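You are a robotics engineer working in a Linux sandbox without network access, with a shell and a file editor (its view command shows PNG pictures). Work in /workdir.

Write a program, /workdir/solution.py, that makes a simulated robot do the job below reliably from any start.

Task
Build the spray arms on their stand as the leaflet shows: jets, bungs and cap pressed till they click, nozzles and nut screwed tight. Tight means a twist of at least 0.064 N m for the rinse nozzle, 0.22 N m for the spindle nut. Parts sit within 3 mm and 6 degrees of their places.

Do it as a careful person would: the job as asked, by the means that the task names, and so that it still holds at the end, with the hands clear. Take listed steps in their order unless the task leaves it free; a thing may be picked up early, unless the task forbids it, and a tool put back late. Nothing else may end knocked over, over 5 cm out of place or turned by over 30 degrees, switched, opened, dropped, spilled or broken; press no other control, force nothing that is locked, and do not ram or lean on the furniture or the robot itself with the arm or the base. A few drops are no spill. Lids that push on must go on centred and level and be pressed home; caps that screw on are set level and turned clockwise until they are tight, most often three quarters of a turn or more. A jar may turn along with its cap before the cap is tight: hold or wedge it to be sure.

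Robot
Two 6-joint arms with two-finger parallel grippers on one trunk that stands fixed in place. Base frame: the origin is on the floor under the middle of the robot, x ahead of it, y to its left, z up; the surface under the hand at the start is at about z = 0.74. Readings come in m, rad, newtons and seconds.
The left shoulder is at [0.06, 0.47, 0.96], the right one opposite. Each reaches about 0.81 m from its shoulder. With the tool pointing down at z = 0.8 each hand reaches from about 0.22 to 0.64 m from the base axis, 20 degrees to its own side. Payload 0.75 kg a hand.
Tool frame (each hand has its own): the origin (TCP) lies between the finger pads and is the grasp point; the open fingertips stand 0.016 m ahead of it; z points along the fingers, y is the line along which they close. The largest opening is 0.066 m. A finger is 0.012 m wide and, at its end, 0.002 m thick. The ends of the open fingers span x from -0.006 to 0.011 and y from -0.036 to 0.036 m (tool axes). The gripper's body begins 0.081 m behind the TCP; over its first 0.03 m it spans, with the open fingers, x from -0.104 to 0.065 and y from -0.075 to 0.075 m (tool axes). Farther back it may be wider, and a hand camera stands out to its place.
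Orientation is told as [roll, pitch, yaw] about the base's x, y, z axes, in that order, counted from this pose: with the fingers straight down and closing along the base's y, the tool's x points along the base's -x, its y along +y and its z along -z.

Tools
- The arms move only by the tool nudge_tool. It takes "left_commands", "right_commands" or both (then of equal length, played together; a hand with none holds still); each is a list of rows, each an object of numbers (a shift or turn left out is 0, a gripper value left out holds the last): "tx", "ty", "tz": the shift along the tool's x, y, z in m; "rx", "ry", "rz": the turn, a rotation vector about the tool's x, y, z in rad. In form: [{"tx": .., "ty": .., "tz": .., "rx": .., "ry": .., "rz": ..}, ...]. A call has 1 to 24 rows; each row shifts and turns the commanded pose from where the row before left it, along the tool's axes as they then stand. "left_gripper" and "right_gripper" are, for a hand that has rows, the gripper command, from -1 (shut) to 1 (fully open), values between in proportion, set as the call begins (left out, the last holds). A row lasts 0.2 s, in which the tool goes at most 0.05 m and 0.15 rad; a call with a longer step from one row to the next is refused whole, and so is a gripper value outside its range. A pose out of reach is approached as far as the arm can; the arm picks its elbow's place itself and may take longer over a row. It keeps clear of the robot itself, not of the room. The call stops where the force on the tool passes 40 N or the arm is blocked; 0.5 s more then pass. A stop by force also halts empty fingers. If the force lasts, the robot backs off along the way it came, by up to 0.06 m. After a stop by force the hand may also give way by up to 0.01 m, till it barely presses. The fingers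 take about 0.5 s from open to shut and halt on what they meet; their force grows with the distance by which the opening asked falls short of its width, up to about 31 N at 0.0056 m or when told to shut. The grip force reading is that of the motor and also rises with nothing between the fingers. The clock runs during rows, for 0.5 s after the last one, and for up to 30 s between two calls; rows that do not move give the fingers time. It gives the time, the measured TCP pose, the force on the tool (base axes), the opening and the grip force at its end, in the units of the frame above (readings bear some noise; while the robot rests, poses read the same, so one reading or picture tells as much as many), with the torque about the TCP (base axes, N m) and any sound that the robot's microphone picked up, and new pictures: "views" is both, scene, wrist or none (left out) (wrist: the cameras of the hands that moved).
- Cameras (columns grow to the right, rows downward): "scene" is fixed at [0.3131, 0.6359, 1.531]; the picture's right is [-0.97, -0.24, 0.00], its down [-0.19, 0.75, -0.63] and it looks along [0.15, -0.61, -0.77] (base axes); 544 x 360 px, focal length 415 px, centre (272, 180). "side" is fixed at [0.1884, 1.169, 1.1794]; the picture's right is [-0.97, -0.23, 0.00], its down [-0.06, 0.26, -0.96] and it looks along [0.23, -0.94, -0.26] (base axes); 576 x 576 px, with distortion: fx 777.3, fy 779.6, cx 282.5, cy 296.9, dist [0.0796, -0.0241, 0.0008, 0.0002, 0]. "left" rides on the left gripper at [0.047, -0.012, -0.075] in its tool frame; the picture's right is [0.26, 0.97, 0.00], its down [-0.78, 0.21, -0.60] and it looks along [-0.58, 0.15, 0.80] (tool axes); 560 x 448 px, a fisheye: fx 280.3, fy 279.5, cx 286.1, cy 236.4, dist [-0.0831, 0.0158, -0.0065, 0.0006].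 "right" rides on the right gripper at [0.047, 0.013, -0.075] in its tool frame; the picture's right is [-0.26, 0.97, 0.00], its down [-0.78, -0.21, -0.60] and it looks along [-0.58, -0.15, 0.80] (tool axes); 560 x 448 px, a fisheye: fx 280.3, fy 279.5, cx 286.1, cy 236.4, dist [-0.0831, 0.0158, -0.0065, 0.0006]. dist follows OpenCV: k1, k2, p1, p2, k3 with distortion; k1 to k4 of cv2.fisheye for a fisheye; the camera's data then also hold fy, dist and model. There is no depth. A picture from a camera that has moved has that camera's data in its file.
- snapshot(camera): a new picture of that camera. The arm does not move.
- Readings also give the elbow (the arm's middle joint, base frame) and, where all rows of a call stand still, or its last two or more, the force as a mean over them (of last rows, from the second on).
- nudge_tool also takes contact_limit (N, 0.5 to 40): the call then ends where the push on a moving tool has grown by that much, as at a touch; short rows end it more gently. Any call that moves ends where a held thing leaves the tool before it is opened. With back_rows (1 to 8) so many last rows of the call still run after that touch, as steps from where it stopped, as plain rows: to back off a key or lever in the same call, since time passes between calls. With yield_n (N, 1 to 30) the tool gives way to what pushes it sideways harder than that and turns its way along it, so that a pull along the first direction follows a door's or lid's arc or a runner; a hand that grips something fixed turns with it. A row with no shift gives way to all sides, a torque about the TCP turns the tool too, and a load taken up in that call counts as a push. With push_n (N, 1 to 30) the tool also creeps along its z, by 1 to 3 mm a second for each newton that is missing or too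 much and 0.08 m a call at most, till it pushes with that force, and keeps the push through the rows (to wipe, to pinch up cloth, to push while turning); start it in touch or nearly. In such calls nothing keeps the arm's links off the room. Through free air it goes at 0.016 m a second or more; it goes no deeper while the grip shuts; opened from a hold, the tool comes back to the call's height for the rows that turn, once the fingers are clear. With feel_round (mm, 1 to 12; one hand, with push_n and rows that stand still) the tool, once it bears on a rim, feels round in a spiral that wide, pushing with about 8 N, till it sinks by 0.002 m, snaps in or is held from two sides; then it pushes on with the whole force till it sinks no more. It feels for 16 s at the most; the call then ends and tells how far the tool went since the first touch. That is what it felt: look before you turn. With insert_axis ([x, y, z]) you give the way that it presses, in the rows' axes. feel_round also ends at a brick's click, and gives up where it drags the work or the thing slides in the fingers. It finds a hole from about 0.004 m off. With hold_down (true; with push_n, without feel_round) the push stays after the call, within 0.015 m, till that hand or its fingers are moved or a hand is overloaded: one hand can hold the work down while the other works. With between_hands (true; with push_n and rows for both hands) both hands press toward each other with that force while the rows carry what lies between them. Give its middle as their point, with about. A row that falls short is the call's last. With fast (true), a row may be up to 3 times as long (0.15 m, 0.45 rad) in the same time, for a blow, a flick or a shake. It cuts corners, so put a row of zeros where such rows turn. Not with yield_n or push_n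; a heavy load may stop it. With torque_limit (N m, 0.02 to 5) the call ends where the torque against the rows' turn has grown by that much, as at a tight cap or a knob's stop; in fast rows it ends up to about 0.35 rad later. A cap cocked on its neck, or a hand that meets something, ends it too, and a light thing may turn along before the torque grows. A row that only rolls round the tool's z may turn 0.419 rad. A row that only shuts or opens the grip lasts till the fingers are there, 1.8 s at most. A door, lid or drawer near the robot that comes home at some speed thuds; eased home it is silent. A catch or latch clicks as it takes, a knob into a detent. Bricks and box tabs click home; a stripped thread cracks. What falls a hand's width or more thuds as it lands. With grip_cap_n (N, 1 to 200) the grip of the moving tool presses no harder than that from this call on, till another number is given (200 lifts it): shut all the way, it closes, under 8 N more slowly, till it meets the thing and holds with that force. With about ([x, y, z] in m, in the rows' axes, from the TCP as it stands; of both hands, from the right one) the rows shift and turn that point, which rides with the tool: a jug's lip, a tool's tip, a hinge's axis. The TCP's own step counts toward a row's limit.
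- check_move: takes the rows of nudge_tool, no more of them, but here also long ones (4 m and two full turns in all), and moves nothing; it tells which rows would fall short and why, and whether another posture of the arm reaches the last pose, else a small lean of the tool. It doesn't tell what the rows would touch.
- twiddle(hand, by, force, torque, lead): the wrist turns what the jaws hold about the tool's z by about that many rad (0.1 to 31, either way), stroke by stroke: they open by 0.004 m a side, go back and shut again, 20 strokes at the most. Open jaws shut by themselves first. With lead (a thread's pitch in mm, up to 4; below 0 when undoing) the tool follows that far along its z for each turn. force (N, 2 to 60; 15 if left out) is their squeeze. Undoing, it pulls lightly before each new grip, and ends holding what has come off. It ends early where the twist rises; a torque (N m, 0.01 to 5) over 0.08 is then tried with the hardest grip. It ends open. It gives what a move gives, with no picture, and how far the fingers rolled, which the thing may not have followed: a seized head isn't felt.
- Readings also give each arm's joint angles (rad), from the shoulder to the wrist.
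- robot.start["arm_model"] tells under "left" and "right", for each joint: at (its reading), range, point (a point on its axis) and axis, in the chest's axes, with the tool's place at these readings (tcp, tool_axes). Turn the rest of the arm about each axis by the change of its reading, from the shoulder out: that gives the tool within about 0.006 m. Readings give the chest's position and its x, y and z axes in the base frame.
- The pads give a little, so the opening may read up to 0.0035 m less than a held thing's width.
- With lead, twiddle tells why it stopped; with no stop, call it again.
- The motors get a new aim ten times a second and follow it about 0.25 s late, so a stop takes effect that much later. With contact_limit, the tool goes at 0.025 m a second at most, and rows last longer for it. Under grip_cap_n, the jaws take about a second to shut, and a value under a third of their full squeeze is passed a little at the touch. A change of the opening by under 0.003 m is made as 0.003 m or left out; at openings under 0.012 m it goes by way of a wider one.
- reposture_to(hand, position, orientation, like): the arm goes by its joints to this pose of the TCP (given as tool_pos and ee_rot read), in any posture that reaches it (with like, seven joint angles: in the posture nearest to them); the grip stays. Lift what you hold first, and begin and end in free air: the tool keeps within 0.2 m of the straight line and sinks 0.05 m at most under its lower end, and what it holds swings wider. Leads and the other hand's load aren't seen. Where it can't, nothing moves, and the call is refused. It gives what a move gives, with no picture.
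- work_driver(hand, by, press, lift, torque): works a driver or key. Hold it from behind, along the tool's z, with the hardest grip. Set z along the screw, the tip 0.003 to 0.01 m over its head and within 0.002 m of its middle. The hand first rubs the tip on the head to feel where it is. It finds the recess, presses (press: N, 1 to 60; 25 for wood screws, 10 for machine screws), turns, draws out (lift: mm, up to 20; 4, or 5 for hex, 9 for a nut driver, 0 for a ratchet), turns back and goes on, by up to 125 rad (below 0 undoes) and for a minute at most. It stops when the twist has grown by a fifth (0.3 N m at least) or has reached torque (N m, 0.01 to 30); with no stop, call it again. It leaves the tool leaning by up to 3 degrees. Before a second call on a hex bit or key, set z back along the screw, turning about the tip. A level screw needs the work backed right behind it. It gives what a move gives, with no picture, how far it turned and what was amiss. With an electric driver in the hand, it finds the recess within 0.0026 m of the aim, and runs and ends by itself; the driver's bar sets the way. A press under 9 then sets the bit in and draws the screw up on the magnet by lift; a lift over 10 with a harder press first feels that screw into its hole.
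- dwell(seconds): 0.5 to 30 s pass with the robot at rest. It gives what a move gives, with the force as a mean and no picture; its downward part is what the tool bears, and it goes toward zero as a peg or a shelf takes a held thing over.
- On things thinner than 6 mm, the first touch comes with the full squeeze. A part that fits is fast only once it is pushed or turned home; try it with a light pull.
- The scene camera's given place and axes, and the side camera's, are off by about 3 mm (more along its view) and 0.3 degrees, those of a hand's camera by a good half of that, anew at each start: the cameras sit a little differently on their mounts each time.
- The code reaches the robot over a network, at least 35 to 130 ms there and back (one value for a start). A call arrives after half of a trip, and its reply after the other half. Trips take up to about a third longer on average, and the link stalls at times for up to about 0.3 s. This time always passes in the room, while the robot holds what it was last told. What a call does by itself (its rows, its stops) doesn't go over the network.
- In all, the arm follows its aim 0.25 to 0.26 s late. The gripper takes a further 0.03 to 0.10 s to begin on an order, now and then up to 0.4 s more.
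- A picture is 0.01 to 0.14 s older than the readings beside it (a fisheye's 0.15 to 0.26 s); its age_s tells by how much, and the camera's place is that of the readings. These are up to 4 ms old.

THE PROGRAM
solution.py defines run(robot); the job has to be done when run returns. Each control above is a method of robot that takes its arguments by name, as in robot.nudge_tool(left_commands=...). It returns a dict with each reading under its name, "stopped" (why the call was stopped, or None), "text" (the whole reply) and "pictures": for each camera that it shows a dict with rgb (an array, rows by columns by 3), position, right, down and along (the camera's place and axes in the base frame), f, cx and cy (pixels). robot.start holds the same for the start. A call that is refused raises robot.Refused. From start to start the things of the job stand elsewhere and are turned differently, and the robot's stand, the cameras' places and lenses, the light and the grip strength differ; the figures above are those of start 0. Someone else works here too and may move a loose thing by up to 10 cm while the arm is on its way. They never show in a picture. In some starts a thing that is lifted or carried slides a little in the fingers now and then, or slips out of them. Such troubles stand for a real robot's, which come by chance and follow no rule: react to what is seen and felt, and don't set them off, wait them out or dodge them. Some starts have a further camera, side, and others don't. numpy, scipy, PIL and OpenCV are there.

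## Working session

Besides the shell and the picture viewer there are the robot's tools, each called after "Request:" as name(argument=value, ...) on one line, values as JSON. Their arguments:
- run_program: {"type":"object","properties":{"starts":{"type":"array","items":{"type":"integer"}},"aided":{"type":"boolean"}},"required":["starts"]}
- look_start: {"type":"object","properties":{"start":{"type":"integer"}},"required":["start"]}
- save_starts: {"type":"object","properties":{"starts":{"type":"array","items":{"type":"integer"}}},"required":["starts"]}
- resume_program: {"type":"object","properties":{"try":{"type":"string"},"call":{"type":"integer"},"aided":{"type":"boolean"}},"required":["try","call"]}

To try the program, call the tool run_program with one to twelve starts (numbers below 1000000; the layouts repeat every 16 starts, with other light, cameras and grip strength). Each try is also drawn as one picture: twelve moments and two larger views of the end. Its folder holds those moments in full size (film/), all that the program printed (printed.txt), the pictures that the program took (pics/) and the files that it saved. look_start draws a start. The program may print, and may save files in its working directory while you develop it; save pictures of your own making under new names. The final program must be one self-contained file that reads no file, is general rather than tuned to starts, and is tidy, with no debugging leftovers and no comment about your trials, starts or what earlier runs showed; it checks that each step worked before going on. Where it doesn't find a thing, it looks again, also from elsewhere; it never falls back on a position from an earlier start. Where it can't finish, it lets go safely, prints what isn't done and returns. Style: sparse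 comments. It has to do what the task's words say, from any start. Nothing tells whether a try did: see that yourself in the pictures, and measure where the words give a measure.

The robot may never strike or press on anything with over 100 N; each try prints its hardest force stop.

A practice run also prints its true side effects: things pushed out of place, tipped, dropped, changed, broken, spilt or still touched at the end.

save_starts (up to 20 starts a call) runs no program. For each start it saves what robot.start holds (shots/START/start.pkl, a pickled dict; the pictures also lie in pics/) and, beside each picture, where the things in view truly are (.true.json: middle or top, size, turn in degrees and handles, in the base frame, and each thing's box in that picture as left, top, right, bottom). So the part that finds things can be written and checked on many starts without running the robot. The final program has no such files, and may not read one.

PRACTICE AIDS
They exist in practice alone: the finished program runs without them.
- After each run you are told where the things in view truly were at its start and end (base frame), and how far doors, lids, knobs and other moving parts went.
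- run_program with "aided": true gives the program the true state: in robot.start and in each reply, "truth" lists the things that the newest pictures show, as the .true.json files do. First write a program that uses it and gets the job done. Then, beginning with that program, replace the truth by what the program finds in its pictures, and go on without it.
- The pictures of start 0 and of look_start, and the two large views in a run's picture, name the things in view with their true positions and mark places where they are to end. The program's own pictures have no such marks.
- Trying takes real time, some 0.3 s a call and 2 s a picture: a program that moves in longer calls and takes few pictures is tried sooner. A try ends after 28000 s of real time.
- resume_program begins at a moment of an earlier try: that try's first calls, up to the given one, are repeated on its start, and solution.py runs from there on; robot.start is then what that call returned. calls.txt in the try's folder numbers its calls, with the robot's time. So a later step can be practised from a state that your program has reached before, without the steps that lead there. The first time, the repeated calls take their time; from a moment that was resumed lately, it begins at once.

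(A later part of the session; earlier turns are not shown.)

```bash
cd /workdir; cat src/i_world.py src/j_plan.py
```

```text
class Goal:
    """A part's place on the stand: on the spindle, or in a hole of the bar that is its carrier."""

    def __init__(self, kind, z, yaw=0.0, x=0, carrier=None):
        self.kind, self.carrier = kind, carrier
        self.local = flat(x * MM, 0, z * MM, yaw)
        self.entry = kind.stem if carrier else SPINDLE - z * MM
        # a push far beyond the cradle tips the bar
        self.lean = 0.035 * np.sign(x) * (abs(x) > 130)
        self.filled, self.done, self.proud, self.wound, self.tries = False, False, 0.0, 0.0, 0


def leaflet():
    wide, narrow = Goal(WIDE, 32), Goal(NARROW, 70, np.pi / 2)
    return [[Goal(RING, 24)], [wide],
            [Goal(JET, 10, x=k * x, carrier=wide) for x in (40, 72, 104) for k in (-1, 1)],
            [Goal(BUNG, 10, x=k * 136, carrier=wide) for k in (-1, 1)],
            [Goal(SPACER, 50)], [narrow],
            [Goal(NOZZLE, 6, x=k * x, carrier=narrow) for x in (58, 118) for k in (-1, 1)],
            [Goal(RING, 84)], [Goal(NUT, 92)], [Goal(CAP, 111)]]


def hand_balls(opening, held=None):
    """Balls (x, y, z, radius in the tool's frame) that enclose the fingers, the gripper's body and what is held."""
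    finger = [(x, side * (y + opening / 2 / MM), z, r) for side in (-1, 1) for z, y, r, xs in (
        (14.6, 1.1, 1.1, (-0.5, 3.4, 7.3)), (10, 2.4, 2.3, (-1.5, 3.3, 8)), (3, 4.4, 3.5, (-3, 2.5, 8)),
        (-6, 7, 5, (-5, 1.5, 8)), (-18, 9, 9, (-7, 0.5, 8)), (-34, 13, 12, (-12, -1, 11)),
        (-52, 13.5, 13, (-17, -1, 15)), (-70, 13.5, 13, (-17, -1, 15))) for x in xs]
    body = [(x, y, -91, 14) for x in np.linspace(-96, 57, 8) for y in np.linspace(-67, 67, 7)]
    balls = np.array(finger + body + [(47, -12, -80, 14), (47, 12, -80, 14), (0, 0, -150, 60), (0, 0, -200, 60)]) * MM
    if held:
        kind = held.kind
        xs = np.linspace(-0.5, 0.5, 15 if kind.length else 1) * kind.length
        centres = apply(held.T, np.outer(xs, EX) + EZ * kind.height / 2)
        balls = np.vstack([balls, np.c_[centres, 0.55 * max(kind.width, kind.height) + 0.1 * np.abs(xs)]])
    return balls


class World:
    """What is known of the table and the things on it."""

    CELL = 4 * MM
    XS, YS = np.arange(0.1, 0.95, CELL), np.arange(-0.75, 0.75, CELL)

    def __init__(self):
        self.stand, self.trays, self.loose, self.phantoms, self.mishaps = None, [], [], [], []
        self.steps = leaflet()
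        self.goals = [goal for step in self.steps for goal in step]
        self.inland = self.leeway = np.ones((len(self.XS), len(self.YS)), np.float32)

    def pose(self, goal):
        return (self.pose(goal.carrier) if goal.carrier else self.stand.T) @ goal.local

    def seated(self, goal):
        return Thing(goal.kind, raised(self.pose(goal), goal.proud))

    def columns(self, without=None):
        things = [self.stand] + self.trays + [self.seated(g) for g in self.goals if g.filled] + self.loose
        return np.vstack([np.zeros((0, 7))] + [t.columns() for t in things if t and t is not without])

    def floor(self, P, kind=None):
        """The height of the table, tray or plate, or of a ring's peg."""
        columns = np.vstack([thing.columns() for thing in [self.stand] + self.trays])
        broad = (columns[:, 4] > 50 * MM) | ((columns[:, 5] == 13 * MM) & (kind is RING))
        return np.where(beside(columns[broad], P) < 0, columns[broad, 6], TABLE).max(-1)

    def lookup(self, chart, P):
        i, j = (np.clip(np.round((P[..., k] - v[0]) / self.CELL), 0, len(v) - 1).astype(int)
                for k, v in enumerate((self.XS, self.YS)))
        return chart[i, j]

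    def map_table(self, eyes):
        """Charts how far each spot lies from the end of the bare table, and from what stands on its far side."""
        P = sheet(self.XS, self.YS, TABLE)
        (wood,), seen = chart(eyes, P, ["wood"])
        ours = beside(np.vstack([t.columns()[:1] for t in [self.stand] + self.trays]), P).min(-1) < 8 * MM
        other = ndimage.binary_opening(np.pad(((wood < 0.55) | (seen < 0.003)) & ~ours, 6, "edge"), np.ones((11, 11)))
        other = other[6:-6, 6:-6]
        tall = other & (P[..., 0] > 0.58) & (np.abs(P[..., 1]) < 0.4) | (P[..., 0] > 0.9) | (P[..., 1] < -0.64)
        self.inland, self.leeway = ((ndimage.distance_transform_edt(~m) - ndimage.distance_transform_edt(m)) * self.CELL
                                    for m in (other, tall))

    def clearance(self, T, balls, without=None):
        """The least gap between the balls, at each of the tool poses, and anything else."""
        C = (balls[:, :3] @ T[:, :3, :3].transpose(0, 2, 1) + T[:, None, :3, 3] + EZ * 2 * MM).astype(np.float32)
        radius, height = np.broadcast_to(np.float32(balls[:, 3]), C.shape[:2]), C[..., 2] - TABLE
        trunk = np.minimum(outside(C[..., 0] - 0.19, C[..., 2] - 0.875), C[..., 0] - 0.157)
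        gaps = np.minimum(np.minimum(height, trunk), self.lookup(self.leeway, C) + 0.3 * height + 10 * MM) - radius
        columns = self.columns(without)
        for column in columns[beside(columns, T[:, :3, 3]).min(0, initial=1) < 0.25]:
            near = C[..., 2] - radius < column[6] + 25 * MM
            P = C[near]
            gaps[near] = np.minimum(gaps[near], outside(beside(column[None], P)[:, 0], P[:, 2] - column[6]) - radius[near])
        return gaps.min(1)

    def dislike(self, T):
        """How much each of the tool poses resembles those in which something went wrong."""
        return sum((norm(T[:, :2, 3] - bad[:2, 3], axis=1) < 0.02) * np.exp(8 * ((T * bad)[:, :3, :3].sum((1, 2)) - 3))
                   for bad in self.mishaps[-6:])

    def caution(self, T):
        """How often something went wrong near each of the tool poses."""
        return sum(norm(T[:, :2, 3] - bad[:2, 3], axis=1) < 0.04 for bad in self.mishaps[-6:])

    def shade(self, eye):
        """Masks the fingers, and all that stands higher than a loose part."""
        solids = eye.arm.fingers(eye.opening)
        for x, y, yaw, a, b, r, top in self.columns():
            cuts = np.linspace(-a - r, a + r, int(a / (15 * MM)) + 2) if top > TABLE + 33 * MM else []
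            for ends in zip(cuts, cuts[1:]):
                corners = np.stack(grid(ends, (-b - r, b + r), (TABLE + 25 * MM, top)), 1)
                C = apply(inv(eye.T) @ flat(x, y, 0, yaw), corners)
                solids += [C] * int(C[:, 2].min() > 5 * MM)
        eye.mask(solids)

    def fit_stand(self, eye, T, shift, sway=1.0, covers=(), without=None):
        """Fits the stand, with what is built on it, near the pose T. It may be off by shift, the camera by sway.

        The fit's frames are the poses of the stand and the bars as the arm finds them in its present posture.
        """
        filled = [g for g in self.goals if g.filled and g is not without]
        bars = [g for g in filled if g.kind.length]
        shapes = [kind.shape.with_parts((g.kind.shape, g.local[:3, 3] + EZ * g.proud) for g in filled
                                        if g.carrier is carrier and g not in bars)
                  for carrier, kind in [(None, STAND)] + [(g, g.kind) for g in bars]]

        def pose(x, k):
            S = inv(moved(eye.T, x[:6])) @ T @ flat(x[6], x[7], 0, x[8])
            return S @ bars[k - 1].local @ flat(*x[5 + 4 * k:9 + 4 * k]) if k else S

        def others(x, k):
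            return [(shape, pose(x, i)) for i, shape in enumerate(shapes) if i != k]

        sights = [Sight(eye, shape, lambda x, k=k: pose(x, k), lambda x, k=k: others(x, k) + list(covers))
                  for k, shape in enumerate(shapes)]
        spread = [2 * MM * sway] * 3 + [0.008 * sway] * 3 + [shift, shift, 6 * shift]
        fit = Fit(sights, spread + [0.5 * MM, 0.5 * MM, 1.2 * MM, 0.012] * len(bars)).search().refine()
        fit.T = T @ flat(fit.x[6], fit.x[7], 0, fit.x[8])
        fit.frames = {carrier: eye.T @ pose(fit.x, k) for k, carrier in enumerate([None] + bars)}
        fit.covers = others(fit.x, None)
        return fit

    def find_stand(self, eye, sway=1.0):
        """Its pose anywhere in the picture, turned the way nearest to how it last stood."""
        last = heading(self.stand.T[:3, 0]) if self.stand else 0.0
        fits = [self.fit_stand(eye, flat(*T[:3, 3], last + wrap(heading(T[:3, 0]) + k * np.pi / 2 - last, np.pi)),
                               5 * MM, sway) for T in plate_places([eye], STAND, 3) for k in (0, 1)]
        fit = max(fits, key=lambda fit: fit.share * (fit.count > 100))
        return Thing(STAND, fit.T) if fit.share > 0.62 and fit.count > 100 else None

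    def find_trays(self, eyes):
        def collars(views, kind, T):
            fit = fit_in(views, kind, T, (MM, MM, MM, 0.002, 0.002, 0.005), 600)
            return np.concatenate([s.hit[s.weight == 0.6] for s in fit.sights] + [[0]]).mean(), kind, fit.T

        found = []
        for T in plate_places(eyes, TRAY, 5):
            views = best_views(eyes, T[:3, 3], 3)
            rim = fit_in(views, TRAY, T, (4 * MM, 4 * MM, 2 * MM, 0.005, 0.005, 0.03))
            if rim.share > 0.72 and rim.count > 130 and all(norm(rim.T[:3, 3] - f[0][2][:3, 3]) > 0.15 for f in found):
                found.append([max((collars(views, kind, rim.T @ frame(R=spin(2, a))) for a in (0, np.pi)),
                                  key=lambda c: c[0]) for kind in TRAYS])
            if len(found) == 2:
                break
        best = max(([f[k] for f, k in zip(found, order)] for order in ((0, 1), (1, 0))), key=lambda c: sum(t[0] for t in c))
        if len(best) >= len(self.trays):
            self.trays = [Thing(kind, flat(*T[:2, 3], TABLE, heading(T[:3, 0]))) for _, kind, T in best]

    def find_bar(self, eyes, kind):
        fits = [fit_in(best_views(eyes, T[:3, 3], 3), kind, raised(T, self.floor(T[:3, 3]) - TABLE),
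                       (4 * MM, 4 * MM, 2 * MM, 0.02, 0.02, 0.03)) for T in plate_places(eyes, kind, 3)]
        fit = max(fits, key=lambda fit: fit.share * (fit.count > 150))
        return [Thing(kind, fit.T)] if fit.share > 0.75 and fit.count > 150 else []

    def find_round(self, eyes, kind, P, like, count):
        """Up to so many more parts of the kind on the sheet P; the doubtful ones come last."""
        allowed, found = (self.lookup(self.inland, P) > 5 * MM) & (np.abs(P[..., 1]) < 0.58), []
        for column in self.columns():
            if column[6] > TABLE + 17.5 * MM:
                allowed &= beside(column[None], np.float32(P))[..., 0] > 2 * MM
        charts = [lambda z=z: circle_scores(eyes, P + EZ * z * MM, kind) for z in {SPACER: [7], RING: [5, -5]}.get(kind, [])]
        for score in (make() for make in charts + [lambda: blob_scores(like, kind.width / 2 / (P[1, 0, 0] - P[0, 0, 0]))]):
            for p in peaks(score * allowed, 7, count + 4):
                sure = [part for _, part in found if part.trust]
                views = best_views(eyes, P[p], 3)
                if len(sure) == count:
                    return sure
                if score[p] < 0.15 or not views or any(
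                        norm((P[p] - t.middle)[:2]) < 0.45 * t.kind.width for t in sure + self.mistakes(kind)):
                    continue
                fit = identify(views, kind, P[p], self.floor(P[p], kind))
                part = Thing(kind, fit.T, int(credible(fit, kind))).rested()
                rivals = [t for _, t in found] + [t for t in self.loose if t.kind is kind]
                if ((credible(fit, kind, 0.15) or fit.cover > 0.3)
                        and all(norm(part.middle - t.middle) > 0.7 * kind.width for t in rivals)):
                    found.append((fit.score + part.trust, part))
        return [part for _, part in sorted(found, key=lambda f: -f[0])][:count]

    def mistakes(self, kind):
        return [thing for thing in self.phantoms if thing.kind is kind]

    def wanted(self, kind):
        return sum(g.kind is kind and not g.filled for g in self.goals)

    def find_parts(self, eyes):
        """Lists the loose parts anew."""
        self.loose = []
        for eye in eyes:
            self.shade(eye)
        for kind in (WIDE, NARROW):
            self.loose += self.find_bar(eyes, kind) if self.wanted(kind) else []
        P = sheet(np.arange(0.2, 0.8, 1.5 * MM), np.arange(-0.58, 0.58, 1.5 * MM), TABLE + 14 * MM)
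        kinds = [kind for kind in (JET, NOZZLE, CAP, NUT, BUNG, RING, SPACER) if self.wanted(kind)]
        for kind, like in zip(kinds, chart(eyes, P, [kind.colour for kind in kinds])[0]):
            self.loose += self.find_round(eyes, kind, P, like, self.wanted(kind))

    def find_again(self, eyes, part):
        """Replaces a loose part by what the pictures show at or near its place."""
        kind, (x, y, _) = part.kind, part.middle
        self.loose.remove(part)
        for eye in eyes:
            self.shade(eye)
        if kind.length:
            found = self.find_bar(eyes, kind)
        else:
            found = self.confirm(eyes, part)
            if not found:
                steps = np.arange(-0.13, 0.13, 1.5 * MM)
                P = sheet(x + steps, y + steps, TABLE + 14 * MM)
                for near in self.find_round(eyes, kind, P, chart(eyes, P, [kind.colour])[0][0], 1):
                    found = [near] if near.trust else self.confirm(eyes, near)
        self.loose += [Thing(kind, t.T, 2) for t in found]
        self.phantoms += [] if found else [part]

    def confirm(self, eyes, part):
        kind, point = part.kind, part.middle
        fit = identify(eyes, kind, point, self.floor(point, kind), part.T[:3, 2])
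        if fit.share < 0.72:
            fit = max(fit, identify(eyes, kind, point, self.floor(point), leaning=True), key=lambda fit: fit.score)
        seen = Thing(kind, fit.T).rested()
        alone = all(norm(seen.middle - other.middle) > 0.4 * (kind.width + other.kind.width) for other in self.loose
                    if other.trust and not other.kind.length)
        return [seen] if credible(fit, kind, 0.08) and alone else []


def credible(fit, kind, mercy=0.0):
    return fit.count > 25 and fit.share > 0.68 - mercy and fit.cover > (-0.4 if kind is SPACER else 0.15) - 2 * mercy
PAD = np.array([3.4, 0, 12.2]) * MM
OPEN, PLAY, HOVER = 66 * MM, 8 * MM, 35 * MM
YAWS, TILTS = np.arange(-180, 180, 10) * DEG, np.arange(-60, 61, 5) * DEG
PITCHES = 72
REGRIP = 3.0


def ease(world, arm, T, opening, without=None, lift=HOVER):
    """What speaks against each of the tool poses: its lean, and a lack of room or of reach."""
    q = arm.joints(T)
    slack = np.minimum(arm.chain.slack(q), arm.chain.slack(arm.joints(raised(T, lift))))
    cost, able = np.full(len(T), np.inf), slack > 0.04
    room = world.clearance(T[able], hand_balls(opening), without) / (1.5 * MM)
    tightness = np.where(room > -1, 3 * np.exp(-np.maximum(room, -1) / (1 + world.caution(T[able]))), np.inf)
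    cost[able] = (tightness + 0.03 / slack[able]
                  + 2 * np.arccos(np.clip(-T[able, 2, 2], -1, 1)) ** 2 + 0.02 * q[able, 5] ** 2 + 1.5 * world.dislike(T[able]))
    return cost


def way_to(world, arm, goal, balls):
    """Joint positions that lead up, across and down to the pose, no higher than is needed."""
    ways = []
    for level in np.arange(min(arm.pose[2, 3], goal[2, 3]), 1.06, 0.02):
        up, over = (raised(T, max(level - T[2, 3], 0)) for T in (arm.pose, goal))
        rise = arm.line(up, 0.035) if level > arm.pose[2, 3] + MM else []
        across = arm.arc(over, start=(rise or [arm.q])[-1])
        poses = np.array([arm.pose_at(q) for q in np.linspace((rise or [arm.q])[-1], across[-1], 2 * len(across) + 2)])
        room = world.clearance(poses, balls).min() - 0.6 * MM * len(across)
        ways.append((room, rise + across + (arm.line(goal, 0.025, across[-1]) if level > goal[2, 3] + MM else [])))
        if room > 9 * MM:
            break
    return max(ways, key=lambda way: way[0])[1] if ways else arm.arc(goal)


def outlook(world, arm, point, offset, turned=0.0, tilt=0.1, high=False, held=None):
    """A free tool pose in which the point lies about at the offset, turned so far from facing away from the shoulder."""
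    yaw, lean, scale = grid(np.arange(-3, 3.1, 0.1), np.arange(-0.5, 0.9, 0.05), (1, 1.3, 1.7, 2.3))
    R = attitude(heading(point - arm.chain.shoulder) + turned + yaw, lean)
    T = tool_at(point, R, np.outer(scale, offset))
    able = (arm.chain.slack(arm.joints(T)) > 0.12) & (((T[:, 2, 3] > 0.885) & (T[:, 0, 3] < 0.55)) | (not high))
    T = T[able][np.argsort((yaw ** 2 + 4 * (lean - tilt) ** 2 + 3 * (scale - 1) + 2 * world.dislike(T))[able])]
    for first in range(0, len(T), 200):
        some = T[first:first + 200]
        free = some[world.clearance(some, hand_balls(OPEN, held)) > 12 * MM]
        if len(free):
            return free[0]
    raise Trouble("there is no place to look from")


def grip_of(axis):
    """Numbers the ways of holding a part, by its axis in the tool's frame. The last two hold it by its ends."""
    pitch = np.round(np.arctan2(-axis[..., 0], -axis[..., 2]) * PITCHES / (2 * np.pi)).astype(int) % PITCHES
    return np.where(np.abs(axis[..., 1]) > 0.7, PITCHES + (axis[..., 1] > 0), pitch)


def span(kind, grip):
    return kind.height if grip >= PITCHES else kind.width


def pad_points(thing, tilt):
    """Where the pads take hold of the thing, with the fingertips clear of what it rests on."""
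    point = np.tile(apply(thing.T, EZ * thing.kind.hold), (len(tilt), 1))
    support = thing.bottom + thing.kind.stem * (thing.T[2, 2] > 0.6) + (0.6 if thing.kind is RING else 1.8) * MM
    point[:, 2] = np.maximum(point[:, 2], support + (3.5 * np.cos(tilt) + 5 * np.abs(np.sin(tilt))) * MM)
    return point


def grasps(thing, slide=0.0):
    """The tool poses that can hold the thing, so far along its axis from the usual place, and their grips' numbers."""
    if thing.lying:
        yaws = heading(thing.T[:3, 2]) + np.arange(4) * np.pi / 2
    else:
        yaws = heading(thing.T[:3, 0]) + np.arange(2) * np.pi if thing.kind.length else YAWS
    yaw, tilt = grid(yaws, TILTS)
    R = turn_between(thing.level_axis, thing.T[:3, 2]) @ attitude(yaw, tilt)
    grips, point = grip_of(thing.T[:3, 2] @ R), pad_points(thing, tilt) + slide * thing.T[:3, 2]
    point[grips >= PITCHES, :2] = thing.middle[:2]
    return tool_at(point, R, PAD), grips


def skewed(thing, angle):
    pivot = frame(apply(thing.T, EZ * thing.kind.hold))
    return Thing(thing.kind, pivot @ frame(R=spin(2, angle)) @ inv(pivot) @ thing.T)


class Station:
    """A pose in which a part rests, with each arm's best grasp of it there for each grip.

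    Fingers that come down askew turn the part as they shut.
    """

    def __init__(self, world, arms, thing, lift=HOVER, slide=0.0, askew=0.0):
        self.thing, self.slide, self.askew, self.play = thing, slide, askew, PLAY + 6 * MM * abs(askew)
        self.tools, grips = grasps(skewed(thing, askew), slide)
        self.cost, self.choice = np.full((2, PITCHES + 2), np.inf), np.zeros((2, PITCHES + 2), int)
        for k, arm in enumerate(arms):
            cost = np.full(len(grips), np.inf)
            for some in filter(np.any, (grips < PITCHES, grips >= PITCHES)):
                cost[some] = ease(world, arm, self.tools[some], span(thing.kind, grips[some][0]) + self.play, thing, lift)
            order = np.argsort(-cost)
            self.cost[k, grips[order]], self.choice[k, grips[order]] = cost[order], order
        self.toll, self.way_in = self.cost.copy(), self.choice.copy()
        # a part may be laid down a little aslant
        for shift in (-3, -2, -1, 1, 2, 3) if thing.lying else ():
            near = np.r_[np.roll(np.arange(PITCHES), shift), PITCHES, PITCHES + 1]
            better = self.cost[:, near] + 0.1 * shift ** 2 < self.toll
            self.toll[better] = self.cost[:, near][better] + 0.1 * shift ** 2
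            self.way_in[better] = self.choice[:, near][better]


def legs(starts, ends):
    """The cost of taking a part from each station to each other, and the number of the best arm and grip for that."""
    total = np.array([s.cost.ravel() for s in starts])[:, None] + np.array([s.toll.ravel() for s in ends])
    return total.min(2), total.argmin(2)


def stopovers(world, arms, kind):
    """Stations on free spots, where a round part can be set down to be taken anew."""
    P = sheet(np.arange(0.24, 0.62, 0.008), np.arange(-0.5, 0.5, 0.008), TABLE).reshape(-1, 3)
    P[:, 2], columns = world.floor(P), world.columns()
    apart = beside(columns, P)
    room = np.where(columns[:, 4] > 50 * MM, np.abs(apart), apart).min(1)
    room = np.minimum(room, world.lookup(world.inland, P) - 20 * MM) - kind.width / 2
    worth = 5 * np.minimum(room, 35 * MM) - 10 * (room < 10 * MM) + 0.04 * (P[:, 2] > TABLE)
    stations = []
    for x, y in ((0.38, 0.38), (0.4, 0.24), (0.3, 0.1), (0.3, -0.1), (0.4, -0.24), (0.38, -0.38)):
        k = (worth - np.hypot(P[:, 0] - x, P[:, 1] - y)).argmax()
        for R, height in postures(kind):
            if R[2, 2] > -0.5 and worth[k] > 0:
                stations.append(Station(world, arms, Thing(kind, frame(P[k] + EZ * height, R) @ inv(kind.middle), 0)))
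                stations[-1].toll += 1.5 * (kind.stem > 0 and R[2, 2] > 0.5) + 20 * max(35 * MM - room[k], 0)
    return stations


def easiest(world, arms, station):
    """The station, or one with other grasps if the part lies hemmed in: nearer to one of its ends, or else askew."""
    thing, kind, stations = station.thing, station.thing.kind, [station]
    if thing.lying:
        holds = kind.stem + 2.5 * MM, kind.height - 3.5 * MM
        stations += [Station(world, arms, thing, slide=hold - kind.hold) for hold in holds]
    if thing.lying and min(s.cost.min() for s in stations) > 2.5:
        stations += [Station(world, arms, thing, askew=angle) for angle in (-0.7, -0.35, 0.35, 0.7)]
    return min(stations, key=lambda s: s.cost.min() + 0.2 * bool(s.slide) + 2.5 * abs(s.askew))


def next_move(world, arms, parts, goals):
    """The arm, the part's station, the grip, and the goal or else the stopover to which to take it."""
    kind = goals[0].kind
    starts = [Station(world, arms, part) for part in parts]
    ends = [Station(world, arms, Thing(kind, world.pose(goal)), goal.entry + 12 * MM) for goal in goals]
    cost, how = legs(starts, ends)
    via, makeshifts = np.full(cost.shape, -1), starts
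    if not kind.length and cost[linear_sum_assignment(np.minimum(cost, 99))].max() > REGRIP + 2:
        stops = stopovers(world, arms, kind)
        if stops:
            makeshifts = [easiest(world, arms, start) for start in starts]
            onward, between, (there, first) = legs(stops, ends)[0], legs(stops, stops)[0], legs(makeshifts, stops)
            for _ in range(2):
                onward = np.minimum(onward, (between[:, :, None] + REGRIP + onward).min(1))
            total = there[:, :, None] + REGRIP + onward
            via = np.where(total.min(1) < cost, total.argmin(1), -1)
            cost, how = np.minimum(cost, total.min(1)), np.where(via < 0, how, np.take_along_axis(first, via, 1))
    pair = min(zip(*linear_sum_assignment(np.minimum(cost, 99))), key=lambda pair: cost[pair])
    if cost[pair] == np.inf:
        return None
    k, grip = divmod(how[pair], PITCHES + 2)
    if via[pair] < 0:
        return arms[k], starts[pair[0]], grip, goals[pair[1]]
    return arms[k], makeshifts[pair[0]], grip, stops[via[pair]]


def next_aim(misses):
    """The likeliest offset of a hole from where it was seen, given the offsets at which it is not."""
    P = np.stack(grid(*[np.linspace(-3, 3, 25) * MM] * 2), 1)
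    cost = (norm(P, axis=1) / (1.8 * MM)) ** 2 + sum(3 * np.exp(-(norm(P - m, axis=1) / (1.5 * MM)) ** 2) for m in misses)
    return P[cost.argmin()]


def best_stroke(world, arms, thing, at_hand):
    """The arm, the tool's tilt, and the first and last heading of the stroke that turns the thing best."""
    options = []
    for arm in arms:
        for tilt in TILTS[np.abs(TILTS) < 0.9]:
            T = tool_at(pad_points(thing, np.array([tilt])), attitude(YAWS, tilt), PAD)
            q = arm.joints(T)
            good = (ease(world, arm, T, thing.kind.width + 1.4 * PLAY) < 2 * tilt ** 2 + 1.3) & (q[:, 4] > 0.4)
            linked = np.tile(good & np.roll(good, -1) & (np.abs(np.roll(q, -1, 0) - q).max(1) < 0.45), 2)
            for run, in ndimage.find_objects(ndimage.label(linked)[0]):
                length = (run.stop - run.start) * 10 * DEG
                low = YAWS[run.start % len(YAWS)]
                options.append(((1 + 3 / length) * (1 + 2 * tilt ** 2) - 0.2 * (arm is at_hand), arm, tilt, low + length, low))
    if not options:
        raise Trouble(f"no hand can turn the {thing.kind.name}")
    return min(options, key=lambda option: option[0])[1:]


def strain(world, arms, S):
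    """How far the tools would have to lean to build on the stand, at each of its poses S."""
    total = 0
    for goal in world.goals:
        kind, T = goal.kind, S @ inv(world.stand.T) @ world.pose(goal)
        parts = [part.middle for part in world.loose if part.kind is kind] or [world.stand.middle]
        offs = [(T[..., :3, 3] - arm.chain.shoulder) * (1, 1, 0) for arm in arms]
        leans = np.maximum(norm(offs, axis=-1) - 0.565, 0) / 0.21
        if kind.length:
            leans = leans / np.maximum(np.abs((unit(np.array(offs)) * T[..., :3, 0]).sum(-1)), 0.25)
        lean = leans[int(np.mean(parts, 0)[1] < 0)]
        total = total + np.minimum(lean ** 2 + 20 * np.maximum(lean - 0.62, 0) ** 2, 1.5 + 3 * leans.min(0) ** 2)
        total = total + 3 * (kind.pitch > 0) * leans.min(0) ** 2 + 2 * ramp(T[..., 0, 3], 0.29, 0.19) ** 2
        total = total + 0.15 * ramp(world.lookup(world.inland, T[..., 3]), 0.01, -0.02)
    return total


def stand_room(world, S):
    """For poses of the stand: the plate's least gap to the things around, and to the loose parts alone."""
    side = np.linspace(-1, 1, 9)[:-1]
    rim = np.vstack([np.c_[side, np.ones(8), 0 * side] @ spin(2, k * np.pi / 2) for k in range(4)]) * STAND.width / 2
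    P = np.float32(rim @ S[..., :3, :3].swapaxes(-1, -2) + S[..., None, :3, 3])
    room = np.minimum(world.lookup(world.inland, P) + 20 * MM, world.lookup(world.leeway, P)).min(-1)
    parts = np.ones(S.shape[:-2])
    for thing in world.trays + world.loose:
        if beside(world.stand.columns()[:1], thing.middle)[0] > 0:
            apart = beside(thing.columns()[:1], P).min((-2, -1))
            room = np.minimum(room, apart)
            parts = parts if thing in world.trays else np.minimum(parts, apart)
    return room, parts


def best_haul(world, arms, first_heading):
    """The arm, and the first and last tool pose of the pull on a cradle that helps most; None if none helps."""
    def worth(S):
        room, parts = stand_room(world, S)
        return room, strain(world, arms, S) + 30 * np.maximum(35 * MM - parts, 0)

    start, options = world.stand.T, []
    room, now = worth(start)
    shifts = np.stack(grid(np.arange(-0.18, 0.07, 0.012), np.arange(-0.12, 0.121, 0.012), [0]), 1)
    for k in range(4):
        handle = along(k * np.pi / 2) * 89.25 * MM + EZ * (55 if k % 2 else 22) * MM
        yaws, poses = np.full(len(shifts), heading(start[:3, 0])), []
        for share in np.arange(1, 7) / 6:
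            # the stand trails its handle
            yaws = yaws + np.cross(spin(2, yaws) @ handle, shifts / 6)[:, 2] / 0.0275
            poses.append(tool_at(apply(start, handle) + shifts * share, spin(2, yaws), handle))
        rooms, costs = worth(np.array(poses))
        free = (rooms.min(0) > min(room - 2 * MM, 8 * MM)) & (rooms[-1] > min(room, 8 * MM))
        free &= np.abs(wrap(yaws - first_heading, np.pi)) < 24 * DEG
        cost = np.where(free, costs[-1] + 2 * norm(shifts, axis=1) + 1.5 * np.abs(yaws - heading(start[:3, 0])), np.inf)
        grasp = tool_at(handle, attitude(*grid((k + np.array([-1, 1])) * np.pi / 2, TILTS[5:-5])), PAD)
        for arm in arms:
            first = ease(world, arm, start @ grasp, 30 * MM)
            last = poses[-1][:, None] @ grasp
            q = arm.joints(last)
            able = (arm.chain.slack(q) > 0.08) & (np.abs(q - arm.joints(start @ grasp)).max(-1) < 1.5)
            able &= last[..., 0, 3] > 0.295
            total = np.where(able, cost[:, None] + 0.3 * first, np.inf)
            i, j = np.unravel_index(total.argmin(), total.shape)
            options.append((total[i, j], arm, start @ grasp[j], last[i, j]))
    best = min(options, key=lambda option: option[0])
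    return best[1:] if best[0] < now - 0.25 else None
```

```bash
cd /workdir; cat src/f_models.py; cat exp/dbg.py exp/e17.py; cat tw2.py; cat build.py
```

```text
SPINDLE, SPINDLE_STEP = 121 * MM, 91.3 * MM


def finger_shape():
    s = Shape()
    for a, b, step, weight in (((-0.5, 0, 15.7), (7.2, 0, 15.7), 0.8, 1.5),
                               ((-2.42, 0.19, 13), (-23.4, 6, -45), 2, 1),
                               ((8.59, 3.01, 13.5), (16.89, 21, -28), 2, 1),
                               ((1.74, 1.95, -8), (-26.95, 6.16, -45), 3, 0.3),
                               ((2.99, 2.56, -8), (7.62, 4.54, -30), 3, 0.5)):
        s.line(np.array(a) * MM, np.array(b) * MM, step * MM, weight)
    return s


def stand_shape():
    """The low cradles lie on the x axis, the high ones on the y axis."""
    s = Shape()
    half, top = 110 * MM, 6 * MM
    corners = np.array([(1, 1, 0), (-1, 1, 0), (-1, -1, 0), (1, -1, 0), (1, 1, 0)]) * half
    s.path(corners + EZ * top, step=5 * MM)
    s.path(corners, step=5 * MM, weight=0.4)
    s.box(corners[2], corners[0] + EZ * top)
    s.column((0, 0), (half, half), 0, top)
    for u, v, wide, outer, inner, seat, ear in ((EX, EY, 21.3, 21.7, 17.4, 30, 39.7), (EY, EX, 15.4, 15.9, 11.2, 68, 77.8)):
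        for end in (-1, 1):
            def at(a, b, z):
                return (end * u * (89.25 + 5.85 * a) + v * b + EZ * z) * MM
            s.box(at(-1, -wide, 6), at(1, wide, seat))
            s.column(at(0, 0, 0), at(1, outer, 0) - at(0, 0, 0), 0, ear * MM)
            for k in (-1, 1):
                s.box(at(-1, k * wide, seat), at(1, k * (inner + wide) / 2, (seat + ear) / 2))
                for b, z, weight in ((outer, ear, 1), (inner, seat, 1), (wide, 6, 0.5)):
                    s.line(at(-1, k * b, z), at(1, k * b, z), 3 * MM, weight)
                s.line(at(k, -inner, seat), at(k, inner, seat))
                s.line(at(k, -wide, 6), at(k, wide, 6), weight=0.5)
                for a in (-1, 1):
                    s.path([at(a, k * wide, 6), at(a, k * wide, seat), at(a, k * outer, ear), at(a, k * inner, seat)])
    s.drum(21.6 * MM, top, 21.6 * MM, 18.5 * MM, n=3, weight=0.5)
    s.drum(19.2 * MM, 18.5 * MM, 19.2 * MM, 22.4 * MM, n=0)
    s.drum(5.85 * MM, 22.4 * MM, 5.85 * MM, 91.3 * MM, n=16, weight=0.5)
    s.drum(4.9 * MM, 91.3 * MM, 4.9 * MM, 119.8 * MM, n=8, weight=0.5)
    for r, z, n, weight in ((21.6, 6, 24, 0.5), (21.6, 18.5, 24, 0.5), (19.2, 22.5, 36, 1), (5.85, 91.3, 12, 0.5),
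                            (3.9, 120.7, 12, 1)):
        s.circle(r * MM, z * MM, n=n, weight=weight)
    s.column((0, 0), (0, 0), 21.6 * MM, 23 * MM)
    s.column((0, 0), (0, 0), 8 * MM, SPINDLE)
    return s


def lathe(profile, marks=(), faint=()):
    """A round thing from its outline (radius, height in mm) and further circles that show on it."""
    s = Shape()
    outline = np.array(profile) * MM
    for (r0, z0), (r1, z1) in zip(outline, outline[1:]):
        if z1 > z0:
            s.drum(r0, z0, r1, z1, n=int((z1 - z0) / (1.8 * MM)))
    for k, (r, z) in enumerate(list(profile) + list(marks)):
        s.circle(r * MM, z * MM, n=int(np.clip(3 * r, 10, 32)), weight=0.25 if k in faint else 1.0)
    return s


def bar(length, width, height, holes):
    s = Shape()
    x, y, h = length / 2 * MM, width / 2 * MM, height * MM
    corners = np.array([(x, y, 0), (-x, y, 0), (-x, -y, 0), (x, -y, 0), (x, y, 0)])
    s.box(corners[2], corners[0] + EZ * h)
    s.column((0, 0), (x, y), 0, h)
    s.path(corners + EZ * h, step=5 * MM)
    s.path(corners, step=5 * MM, weight=0.3)
    s.circle(6.3 * MM, h, n=16)
    for at, r in holes:
        for end in (-1, 1):
            s.circle(r * MM, h, (end * at * MM, 0), n=14)
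    return s


def tray(collars, pegs=()):
    s = Shape()
    x, y, r, z = 163 * MM, 99.7 * MM, 13 * MM, 4.5 * MM
    for k, (u, v) in enumerate(((1, 1), (-1, 1), (-1, -1), (1, -1))):
        s.circle(r, z, (u * (x - r), v * (y - r)), 4, arc=(k * np.pi / 2, (k + 1) * np.pi / 2))
    s.box((-x, -y, 0), (x, y, 4 * MM))
    s.column((0, 0), (x, y), 0, 4 * MM)
    for k in (-1, 1):
        s.line((r - x, k * y, z), (x - r, k * y, z), 7 * MM)
        s.line((k * x, r - y, z), (k * x, y - r, z), 7 * MM)
        s.column((0, k * y), (x, 0), 3 * MM, 11 * MM)
        s.column((k * x, 0), (0, y), 3 * MM, 11 * MM)
    for a, b, outer, inner in np.reshape(collars, (-1, 4)) * MM:
        s.drum(outer, 4 * MM, outer, 13 * MM, (a, b), 0)
        s.column((a, b), (0, 0), outer, 13 * MM)
        s.circle(outer, 13 * MM, (a, b), 14, 0.6)
        s.circle(inner, 13 * MM, (a, b), 10, 0.6)
        s.circle(outer, 4 * MM, (a, b), 14, 0.3)
    for at in np.reshape(pegs, (-1, 2)) * MM:
        s.column(at, (0, 0), 13 * MM, 11 * MM)
        s.column(at, (0, 0), 5 * MM, 17 * MM)
    return s


class Kind:
    """A kind of thing, with sizes in mm and its frame in the middle of its underside.

    It is gripped at the height hold, and sits higher by loose until it is pressed till it clicks (N) or screwed tight (N m).
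    """

    def __init__(self, name, colour, shape, width, height, length=0, hold=0, stem=0, bore=0, squeeze=10, loose=0, pitch=0,
                 weight=0, click=0, tight=0):
        self.name, self.colour, self.shape, self.weight, self.click, self.tight = name, colour, shape, weight, click, tight
        self.width, self.height, self.length, self.hold, self.stem, self.bore, self.squeeze, self.loose, self.pitch = (
            v * MM for v in (width, height, length, hold, stem, bore, squeeze, loose, pitch))
        self.middle = frame(EZ * self.height / 2)


def plug(tip, stem, head, crown, marks=()):
    return lathe([(tip, 0), (stem, 2.4), (stem, 8), (head, 8), (head, 19), (crown, 21)], marks, [1])


JET = Kind("jet", "blue", plug(2.8, 4.1, 7.45, 5.5, [(2.4, 21)]), 15, 21, hold=15.5, stem=8, loose=1.4, click=20)
BUNG = Kind("bung", "black", plug(4.5, 5.8, 10.9, 9), 22, 21, hold=15.5, stem=8, loose=3, click=14)
NOZZLE = Kind("nozzle", "brass", plug(2.6, 3.9, 9.45, 7.5, [(1, 21)]), 19, 21, hold=15.5, stem=8, loose=2.8, pitch=1,
              tight=0.064)
RING = Kind("ring", "white", lathe([(16, 0), (16, 8)], [(6.4, 8), (6.4, 0)]), 32, 8, hold=4, bore=12.8)
SPACER = Kind("spacer", "grey", lathe([(10.6, 0), (10.6, 20)], [(6.8, 20)], [0]), 21.5, 20, hold=10, bore=13.6)
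NUT = Kind("nut", "black", lathe([(14, 0), (14, 4), (17.3, 4), (17.3, 15.3), (16.3, 16)], [(5.5, 16)], [0, 1, 3]), 35, 16,
           hold=10, loose=9.5, pitch=1.6, tight=0.22)
CAP = Kind("cap", "red", lathe([(8.8, 0), (8.8, 8.4), (9, 12.4), (7, 14.4), (3, 15.8)], (), [3, 4]), 18, 16, hold=6.5,
           squeeze=3.6, loose=1, click=11)
WIDE = Kind("wide arm", (-1, 0, 1), bar(300, 32.3, 18, [(40, 4.3), (72, 4.3), (104, 4.3), (136, 6.1)]), 32, 18, 300,
            hold=8, weight=4.6)
NARROW = Kind("narrow arm", (-1, 0, 1), bar(264, 20.2, 14, [(58, 4.1), (118, 4.1)]), 20, 14, 264, hold=6.5, weight=2)
STAND = Kind("stand", (-1, 0, 0.8), stand_shape(), 220, 6, 220)
TRAY = Kind("tray", (1, -1.4, 0), tray([]), 200, 4, 326)
TRAYS = (Kind("tray", None, tray([(x, y, 8.6, 4.7) for x in (-75, -25, 25) for y in (-59.5, -14.5)]
                                 + [(80, y, 10.5, 6.6) for y in (-59.5, -14.5)]), 200, 4, 326),
         Kind("tray", None, tray([(x, y, 8.1, 4.5) for x in (-100, -55) for y in (60, 12)], [(0, 64), (0, 10)]), 200, 4, 326))


class Thing:
    """A thing and its pose. trust is 0 where that is a guess, 1 where it was seen from afar and 2 from close by."""

    def __init__(self, kind, T, trust=1):
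        self.kind, self.T, self.trust = kind, T, trust

    @property
    def middle(self):
        return apply(self.T, EZ * self.kind.height / 2)

    @property
    def lying(self):
        return abs(self.T[2, 2]) < 0.6

    @property
    def bottom(self):
        return apply(self.T, self.kind.shape.points)[:, 2].min()

    @property
    def level_axis(self):
        """Its axis as it would be on a level floor."""
        return along(heading(self.T[:3, 2])) if self.lying else EZ * np.sign(self.T[2, 2])

    def rested(self):
        """The same thing, set level if it nearly is."""
        R = turn_between(self.T[:3, 2], self.level_axis)
        if norm(turn_of(R)) > 0.1:
            return self
        return Thing(self.kind, frame(self.middle, R @ self.T[:3, :3]) @ inv(self.kind.middle), self.trust)

    def columns(self):
        """Rows of x, y, heading, half length, half width, rounding and top."""
        kind, (x, y, z) = self.kind, self.middle
        if kind.length:
            rows = np.array(kind.shape.columns)
            rows[:, :2] = apply(self.T, rows[:, :3])[:, :2]
            rows[:, 2] = heading(self.T[:3, 0])
            rows[:, 6] += self.T[2, 3] + abs(self.T[2, 0]) * kind.length / 2
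            return rows
        r, h = kind.width / 2, kind.height / 2
        if self.lying:
            return np.array([(x, y, heading(self.T[:3, 2]), h - 3 * MM, r - 3 * MM, 3 * MM, z + r)])
        return np.array([(x, y, 0, 0, 0, r, z + h)])


def beside(columns, P):
    """The level distance of each point from each column, negative inside."""
    x, y, yaw, a, b, r, _ = columns.T.astype(P.dtype)
    dx, dy = P[..., :1] - x, P[..., 1:2] - y
    u, v = np.abs(dx * np.cos(yaw) + dy * np.sin(yaw)) - a, np.abs(dy * np.cos(yaw) - dx * np.sin(yaw)) - b
    return outside(u, v) - r


def outside(u, v):
    return np.sqrt(np.maximum(u, 0) ** 2 + np.maximum(v, 0) ** 2) + np.minimum(np.maximum(u, v), 0)
import pickle,time,sys,os,traceback,functools
np.set_printoptions(precision=1,suppress=True,linewidth=250)
class D: calls=0; depth=0; job=None; t=0; quiet=0; n=0; truth=[]; log=None; pic=0
def say(*a): _print('  '*D.depth+' '.join(map(str,a)),file=D.log,flush=True)
def names():
    g=globals(); out={id(v):k for k,v in g.items() if isinstance(v,Kind) or (isinstance(v,type) and v.__module__==Kind.__module__)}
    out.update({id(t):'TRAYS[%d]'%i for i,t in enumerate(TRAYS)}); return out
class Pk(pickle.Pickler):
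    def persistent_id(s,o):
        if o is D.robot: return 'D.robot'
        if isinstance(o,dict) and 'rgb' in o: return 'None'
        return s.names.get(id(o))
class Un(pickle.Unpickler):
    def persistent_load(s,k): return eval(k)
def dump(o,f):
    with open(f,'wb') as h: p=Pk(h); p.names=names(); p.dump(o)
def tiltof(T): return round(np.arcsin(np.clip(-T[2,0],-1,1))/DEG)
def nice(v):
    if isinstance(v,Arm): return v.side[0].upper()
    if isinstance(v,Goal): return 'goal %s x%d z%d'%(v.kind.name,v.local[0,3]*1e3,v.local[2,3]*1e3)
    if isinstance(v,Thing): return '%s(%.0f,%.0f,%.0f t%.0f h%.0f tr%d)'%(v.kind.name,*v.middle*1e3,np.arccos(np.clip(v.T[2,2],-1,1))/DEG,heading(v.T[:3,2 if v.lying else 0])/DEG,v.trust)
    if isinstance(v,Station): return nice(v.thing)
    if isinstance(v,Kind): return v.name
    if isinstance(v,np.ndarray) and v.shape==(4,4): return '[%.0f,%.0f,%.0f y%.0f t%d]'%(*v[:3,3]*1e3,heading(v[:3,1])/DEG-90,tiltof(v))
    if isinstance(v,(list,tuple)): return '['+','.join(map(nice,v[:8]))+']' if len(v)<9 else '[%d]'%len(v)
    if isinstance(v,(Eye,Fit,World)): return ''
    if isinstance(v,np.ndarray): return str(v*1e3)
    if isinstance(v,float): return '%.3g'%v
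    return str(v)
def traced(owner,name,after=None,quiet=False):
    f=getattr(owner,name) if owner else globals()[name]
    @functools.wraps(f)
    def g(*a,**k):
        say('%s %s  @%d %.0fs'%(name,' '.join(nice(v) for v in a[bool(owner):]),D.calls,D.t)); D.depth+=1; D.quiet+=quiet
        try:
            r=f(*a,**k)
            if after: after(r,*a)
            return r
        except Exception as e:
            if not hasattr(e,'told'): e.told=1; say('!!',type(e).__name__,str(e)[:300])
            raise
        finally: D.depth-=1; D.quiet-=quiet
    if owner: setattr(owner,name,g)
    else: globals()[name]=g
def overlay(fit,name):
    eye=fit.sights[0].eye; pts=[]
    for g in fit.sights:
        if g.eye is eye and hasattr(g,'hit') and len(g.hit)==len(g.P) and len(g.P): pts+=list(zip(g.pixels(fit.x),g.hit))
    if not pts: return
    U=np.array([p[0] for p in pts]); lo=np.maximum(U.min(0)-25,0).astype(int); hi=np.minimum(U.max(0)+25,eye.size).astype(int); s=min(400/max(hi-lo),4)
    im=cv2.resize(eye.tone[lo[1]:hi[1],lo[0]:hi[0],::-1],None,fx=s,fy=s,interpolation=cv2.INTER_CUBIC)
    for uv,hit in pts: cv2.circle(im,tuple(np.round((uv-lo+.5)*s*4-2).astype(int).tolist()),4,(0,230,0) if hit else (0,0,255),-1,cv2.LINE_AA,2)
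    cv2.imwrite(name,im)
_refine=Fit.refine
def refine(s,*a):
    _refine(s,*a)
    if not D.quiet:
        f=sys._getframe(1); who=f.f_code.co_name
        if who in('fit_in','fitted'): who=f.f_back.f_code.co_name
        D.pic+=1; say('fit#%d %s %.2f %d'%(D.pic,who,s.share,s.count),s.x[:(9 if who=='fit_stand' else 6)]*1e3,(s.x[9:]*1e3 if who=='fit_stand' and len(s.x)>9 else ''))
        if s.share<.68 or who=='behold': overlay(s,'f%03d_%s.jpg'%(D.pic,who))
    return s
Fit.refine=refine
def spy(robot):
    class Spy:
        Refused=robot.Refused; start=robot.start
        def __getattr__(s,name):
            def call(**k):
                D.calls+=1; r=getattr(robot,name)(**k); D.t=r.get('time',D.t)
                if r.get('truth'): D.truth=r['truth']
                if r.get('heard') or r.get('stopped'): say('heard',r.get('heard'),'stopped',str(r.get('stopped'))[:160],'@%d'%D.calls)
                extra=[l for l in r['text'].split('\n') if 'short' in l or 'reach' in l]
                if extra: say('text',extra[0][:200])
                return r
            return call
    return Spy()
def truth_near(kind,p,r=.02):
    return [(np.round(np.array(t['centre'])*1e3,1).tolist(),t['tilt'],t['yaw']) for t in D.truth if kind.name.split()[0] in t['name'] and norm(np.array(t['centre'][:2])-p[:2])<r]
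def hand(a): r=a.reply; return 'w%.1f g%.0f F%s'%(a.opening*1e3,r[a.side+'_grip_force'],np.round(r[a.side+'_contact_force']))
_twist=Arm.twist
def twist(a):
    t=_twist(a); say('twist %.3f'%t,hand(a),(apply(a.pose,PAD)-D.point)*1e3); return t
Arm.twist=twist
_settle=Arm.settle
def settle(a,goal,point,*k,**kw):
    D.point=apply(goal,point); D.track=[]; D.tp=point; first=(D.point-apply(a.pose,point))*1e3; 
    try: _settle(a,goal,point,*k,**kw)
    finally: say('settle',*(D.track or [first,'ok'])); D.track=None
Arm.settle=settle
_follow=Arm.follow
def follow(a,*k,**kw):
    _follow(a,*k,**kw)
    if D.track is not None: D.track.append((D.point-apply(a.pose,D.tp))*1e3)
Arm.follow=follow; D.track=None; D.seat=None
_sink=Arm.sink
def sink(a,point,depth):
    _sink(a,point,depth)
    if D.seat is not None: say('sunk',apply(inv(D.seat)@a.pose,point)*1e3)
Arm.sink=sink
_work=Arm.work_in
def work_in(a,point,f):
    _work(a,point,f)
    if D.seat is not None: say('worked',apply(inv(D.seat)@a.pose,point)*1e3)
Arm.work_in=work_in
_insert=Job.insert
def insert(j,a,g,seat,f):
    D.seat=seat
    try: return _insert(j,a,g,seat,f)
    finally: D.seat=None
Job.insert=insert
_lead_to=Arm.lead_to
def lead_to(a,*k):
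    p=apply(a.pose,PAD); _lead_to(a,*k); say('lead',(apply(a.pose,PAD)-p)*1e3,hand(a))
Arm.lead_to=lead_to
_grip=Arm.grip
def grip(a,o,*k,**kw): _grip(a,o,*k,**kw); say('grip %.1f'%(o*1e3),hand(a))
Arm.grip=grip
def parts(r,j,*a): say('stand',nice(j.world.stand),'trays',nice(j.world.trays)); say(' '.join(nice(t) for t in j.world.loose))
traced(Hands,'survey',parts,True); traced(Hands,'search',parts,True)
traced(Hands,'inspect',lambda r,j,p:say('->',nice(j.world.loose[-1:]),'lost' if p in j.world.phantoms else ''),True)
traced(Hands,'seek_stand',lambda r,j,*a:say('->',nice(j.world.stand)),True)
traced(Hands,'pick',lambda r,j,a,s,g:say('->',r,nice(a.pose),'cost %.1f'%s.cost[j.arms.index(a),g]))
traced(Hands,'set_down'); traced(Hands,'recover')
traced(Job,'haul',lambda r,j:say('->',nice(j.world.stand),'strain %.1f'%strain(j.world,j.arms,j.world.stand.T))); traced(Job,'pull'); traced(Job,'place'); traced(Job,'press_again'); traced(Job,'screw'); traced(Arm,'feel_down')
traced(Job,'insert',lambda r,j,a,g,seat,f:say('->',r,apply(inv(seat)@a.pose,j.held.T[:3,3])*1e3,nice(a.pose),hand(a)))
traced(Job,'examine',lambda r,j,a,g:say('=> filled',g.filled,'done',g.done,'proud %.1f'%(g.proud*1e3),truth_near(g.kind,j.world.seated(g).middle)))
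traced(None,'best_stroke',lambda r,*a:say('->',nice(r)))
traced(None,'best_haul',lambda r,*a:say('->',nice(r)))
_attempt=Job.attempt
def attempt(j,action,*a):
    if D.t>2800: raise RuntimeError('time cap')
    D.n+=1; dump((j,D.calls,D.pic),'s%03d.pkl'%D.n); say('--- s%03d call %d t %.0f cpu %.0f'%(D.n,D.calls,D.t,time.process_time())); return _attempt(j,action,*a)
Job.attempt=attempt
_print=print
def print(*a,**k):
    if k or not isinstance(a[0],Exception): _print(*a,**k)
RESUME=None
def run(robot):
    D.log=open('log.txt','w'); D.robot=spy(robot)
    try:
        if RESUME:
            job,D.calls,D.pic=Un(open('/workdir/runs/%s/s%03d.pkl'%RESUME,'rb')).load(); D.n=RESUME[1]-1
            job.survey=lambda:None
            if RESUME[1]>2: job.haul=lambda:None
            Job.survey,Job.haul=job.__dict__.pop('survey') and (lambda s:None),(lambda s:None) if job.__dict__.pop('haul',0) else Job.haul
        else: job=Job(D.robot)
        if RESUME and RESUME[1]>2: job.first_heading=0
        job.build(); job.attempt(job.park)
        undone=[g.kind.name for g in job.world.goals if not g.done]; say('END',undone,D.t); print('undone',undone,'t %.0f'%D.t)
    except Exception:
        say(traceback.format_exc()); print(traceback.format_exc()[-600:])
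_pl=Job.place
def place2(j,a,g):
    _pl(j,a,g)
    if g.kind is BUNG and g.done:
        t=truth_near(g.kind,j.world.seated(g).middle)
        if t and t[0][1]>=2:
            j.press_again(g); g.done=g.filled=True; g.proud=0.0
Job.place=place2
_pr=Job.press
def press2(j,a,g,p):
    z=apply(a.pose,p); _pr(j,a,g,p); say('pressed',g.done,(apply(a.pose,p)-z)*1e3)
Job.press=press2
import glob,sys,re
kind=sys.argv[2]; last=int(sys.argv[3])
for f in sorted(glob.glob('runs/%s_start*/log.txt'%sys.argv[1])):
    on=False; blocks=[]
    for l in open(f):
        s=l.strip()
        if s.startswith('screw goal '+kind): on=True; blocks.append([s.split()[3],[]]); continue
        if s.startswith('---'): on=False
        if not on: continue
        b=blocks[-1][1]
        if s.startswith('-> ['): blocks[-1][0]+=s[3:]
        elif s.startswith('grip') and int(re.search(r' g(-?\d+)',s).group(1))>8: b.append('g'+re.search(r' g(-?\d+)',s).group(1)+':')
        elif s.startswith('twist'):
            v=[float(x) for x in s[s.rindex('[')+1:-1].split()]; off=(v[0]**2+v[1]**2)**.5
            b[-1]+=' %.0f'%(100*float(s.split()[1]))+('!%d'%off if off>3.5 else '')
        elif 'left the tool' in s and s.startswith('heard'): b[-1]+=' OFF'
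        elif s.startswith('!!'): b.append('TROUBLE')
        elif s.startswith('=>'): b.append('=>'+s.split()[4][0]+s.split()[6])
    for n,b in blocks[:4]: print(f[14:-8],n,len(b),' | '.join(b[-last:]))
import sys,glob
parts=[open(f).read().strip('\n') for f in sorted(glob.glob('/workdir/src/*.py'))]+[open(f).read() for f in sys.argv[1:]]
open('/workdir/solution.py','w').write('\n\n\n'.join(parts).rstrip('\n')+'\n')
```

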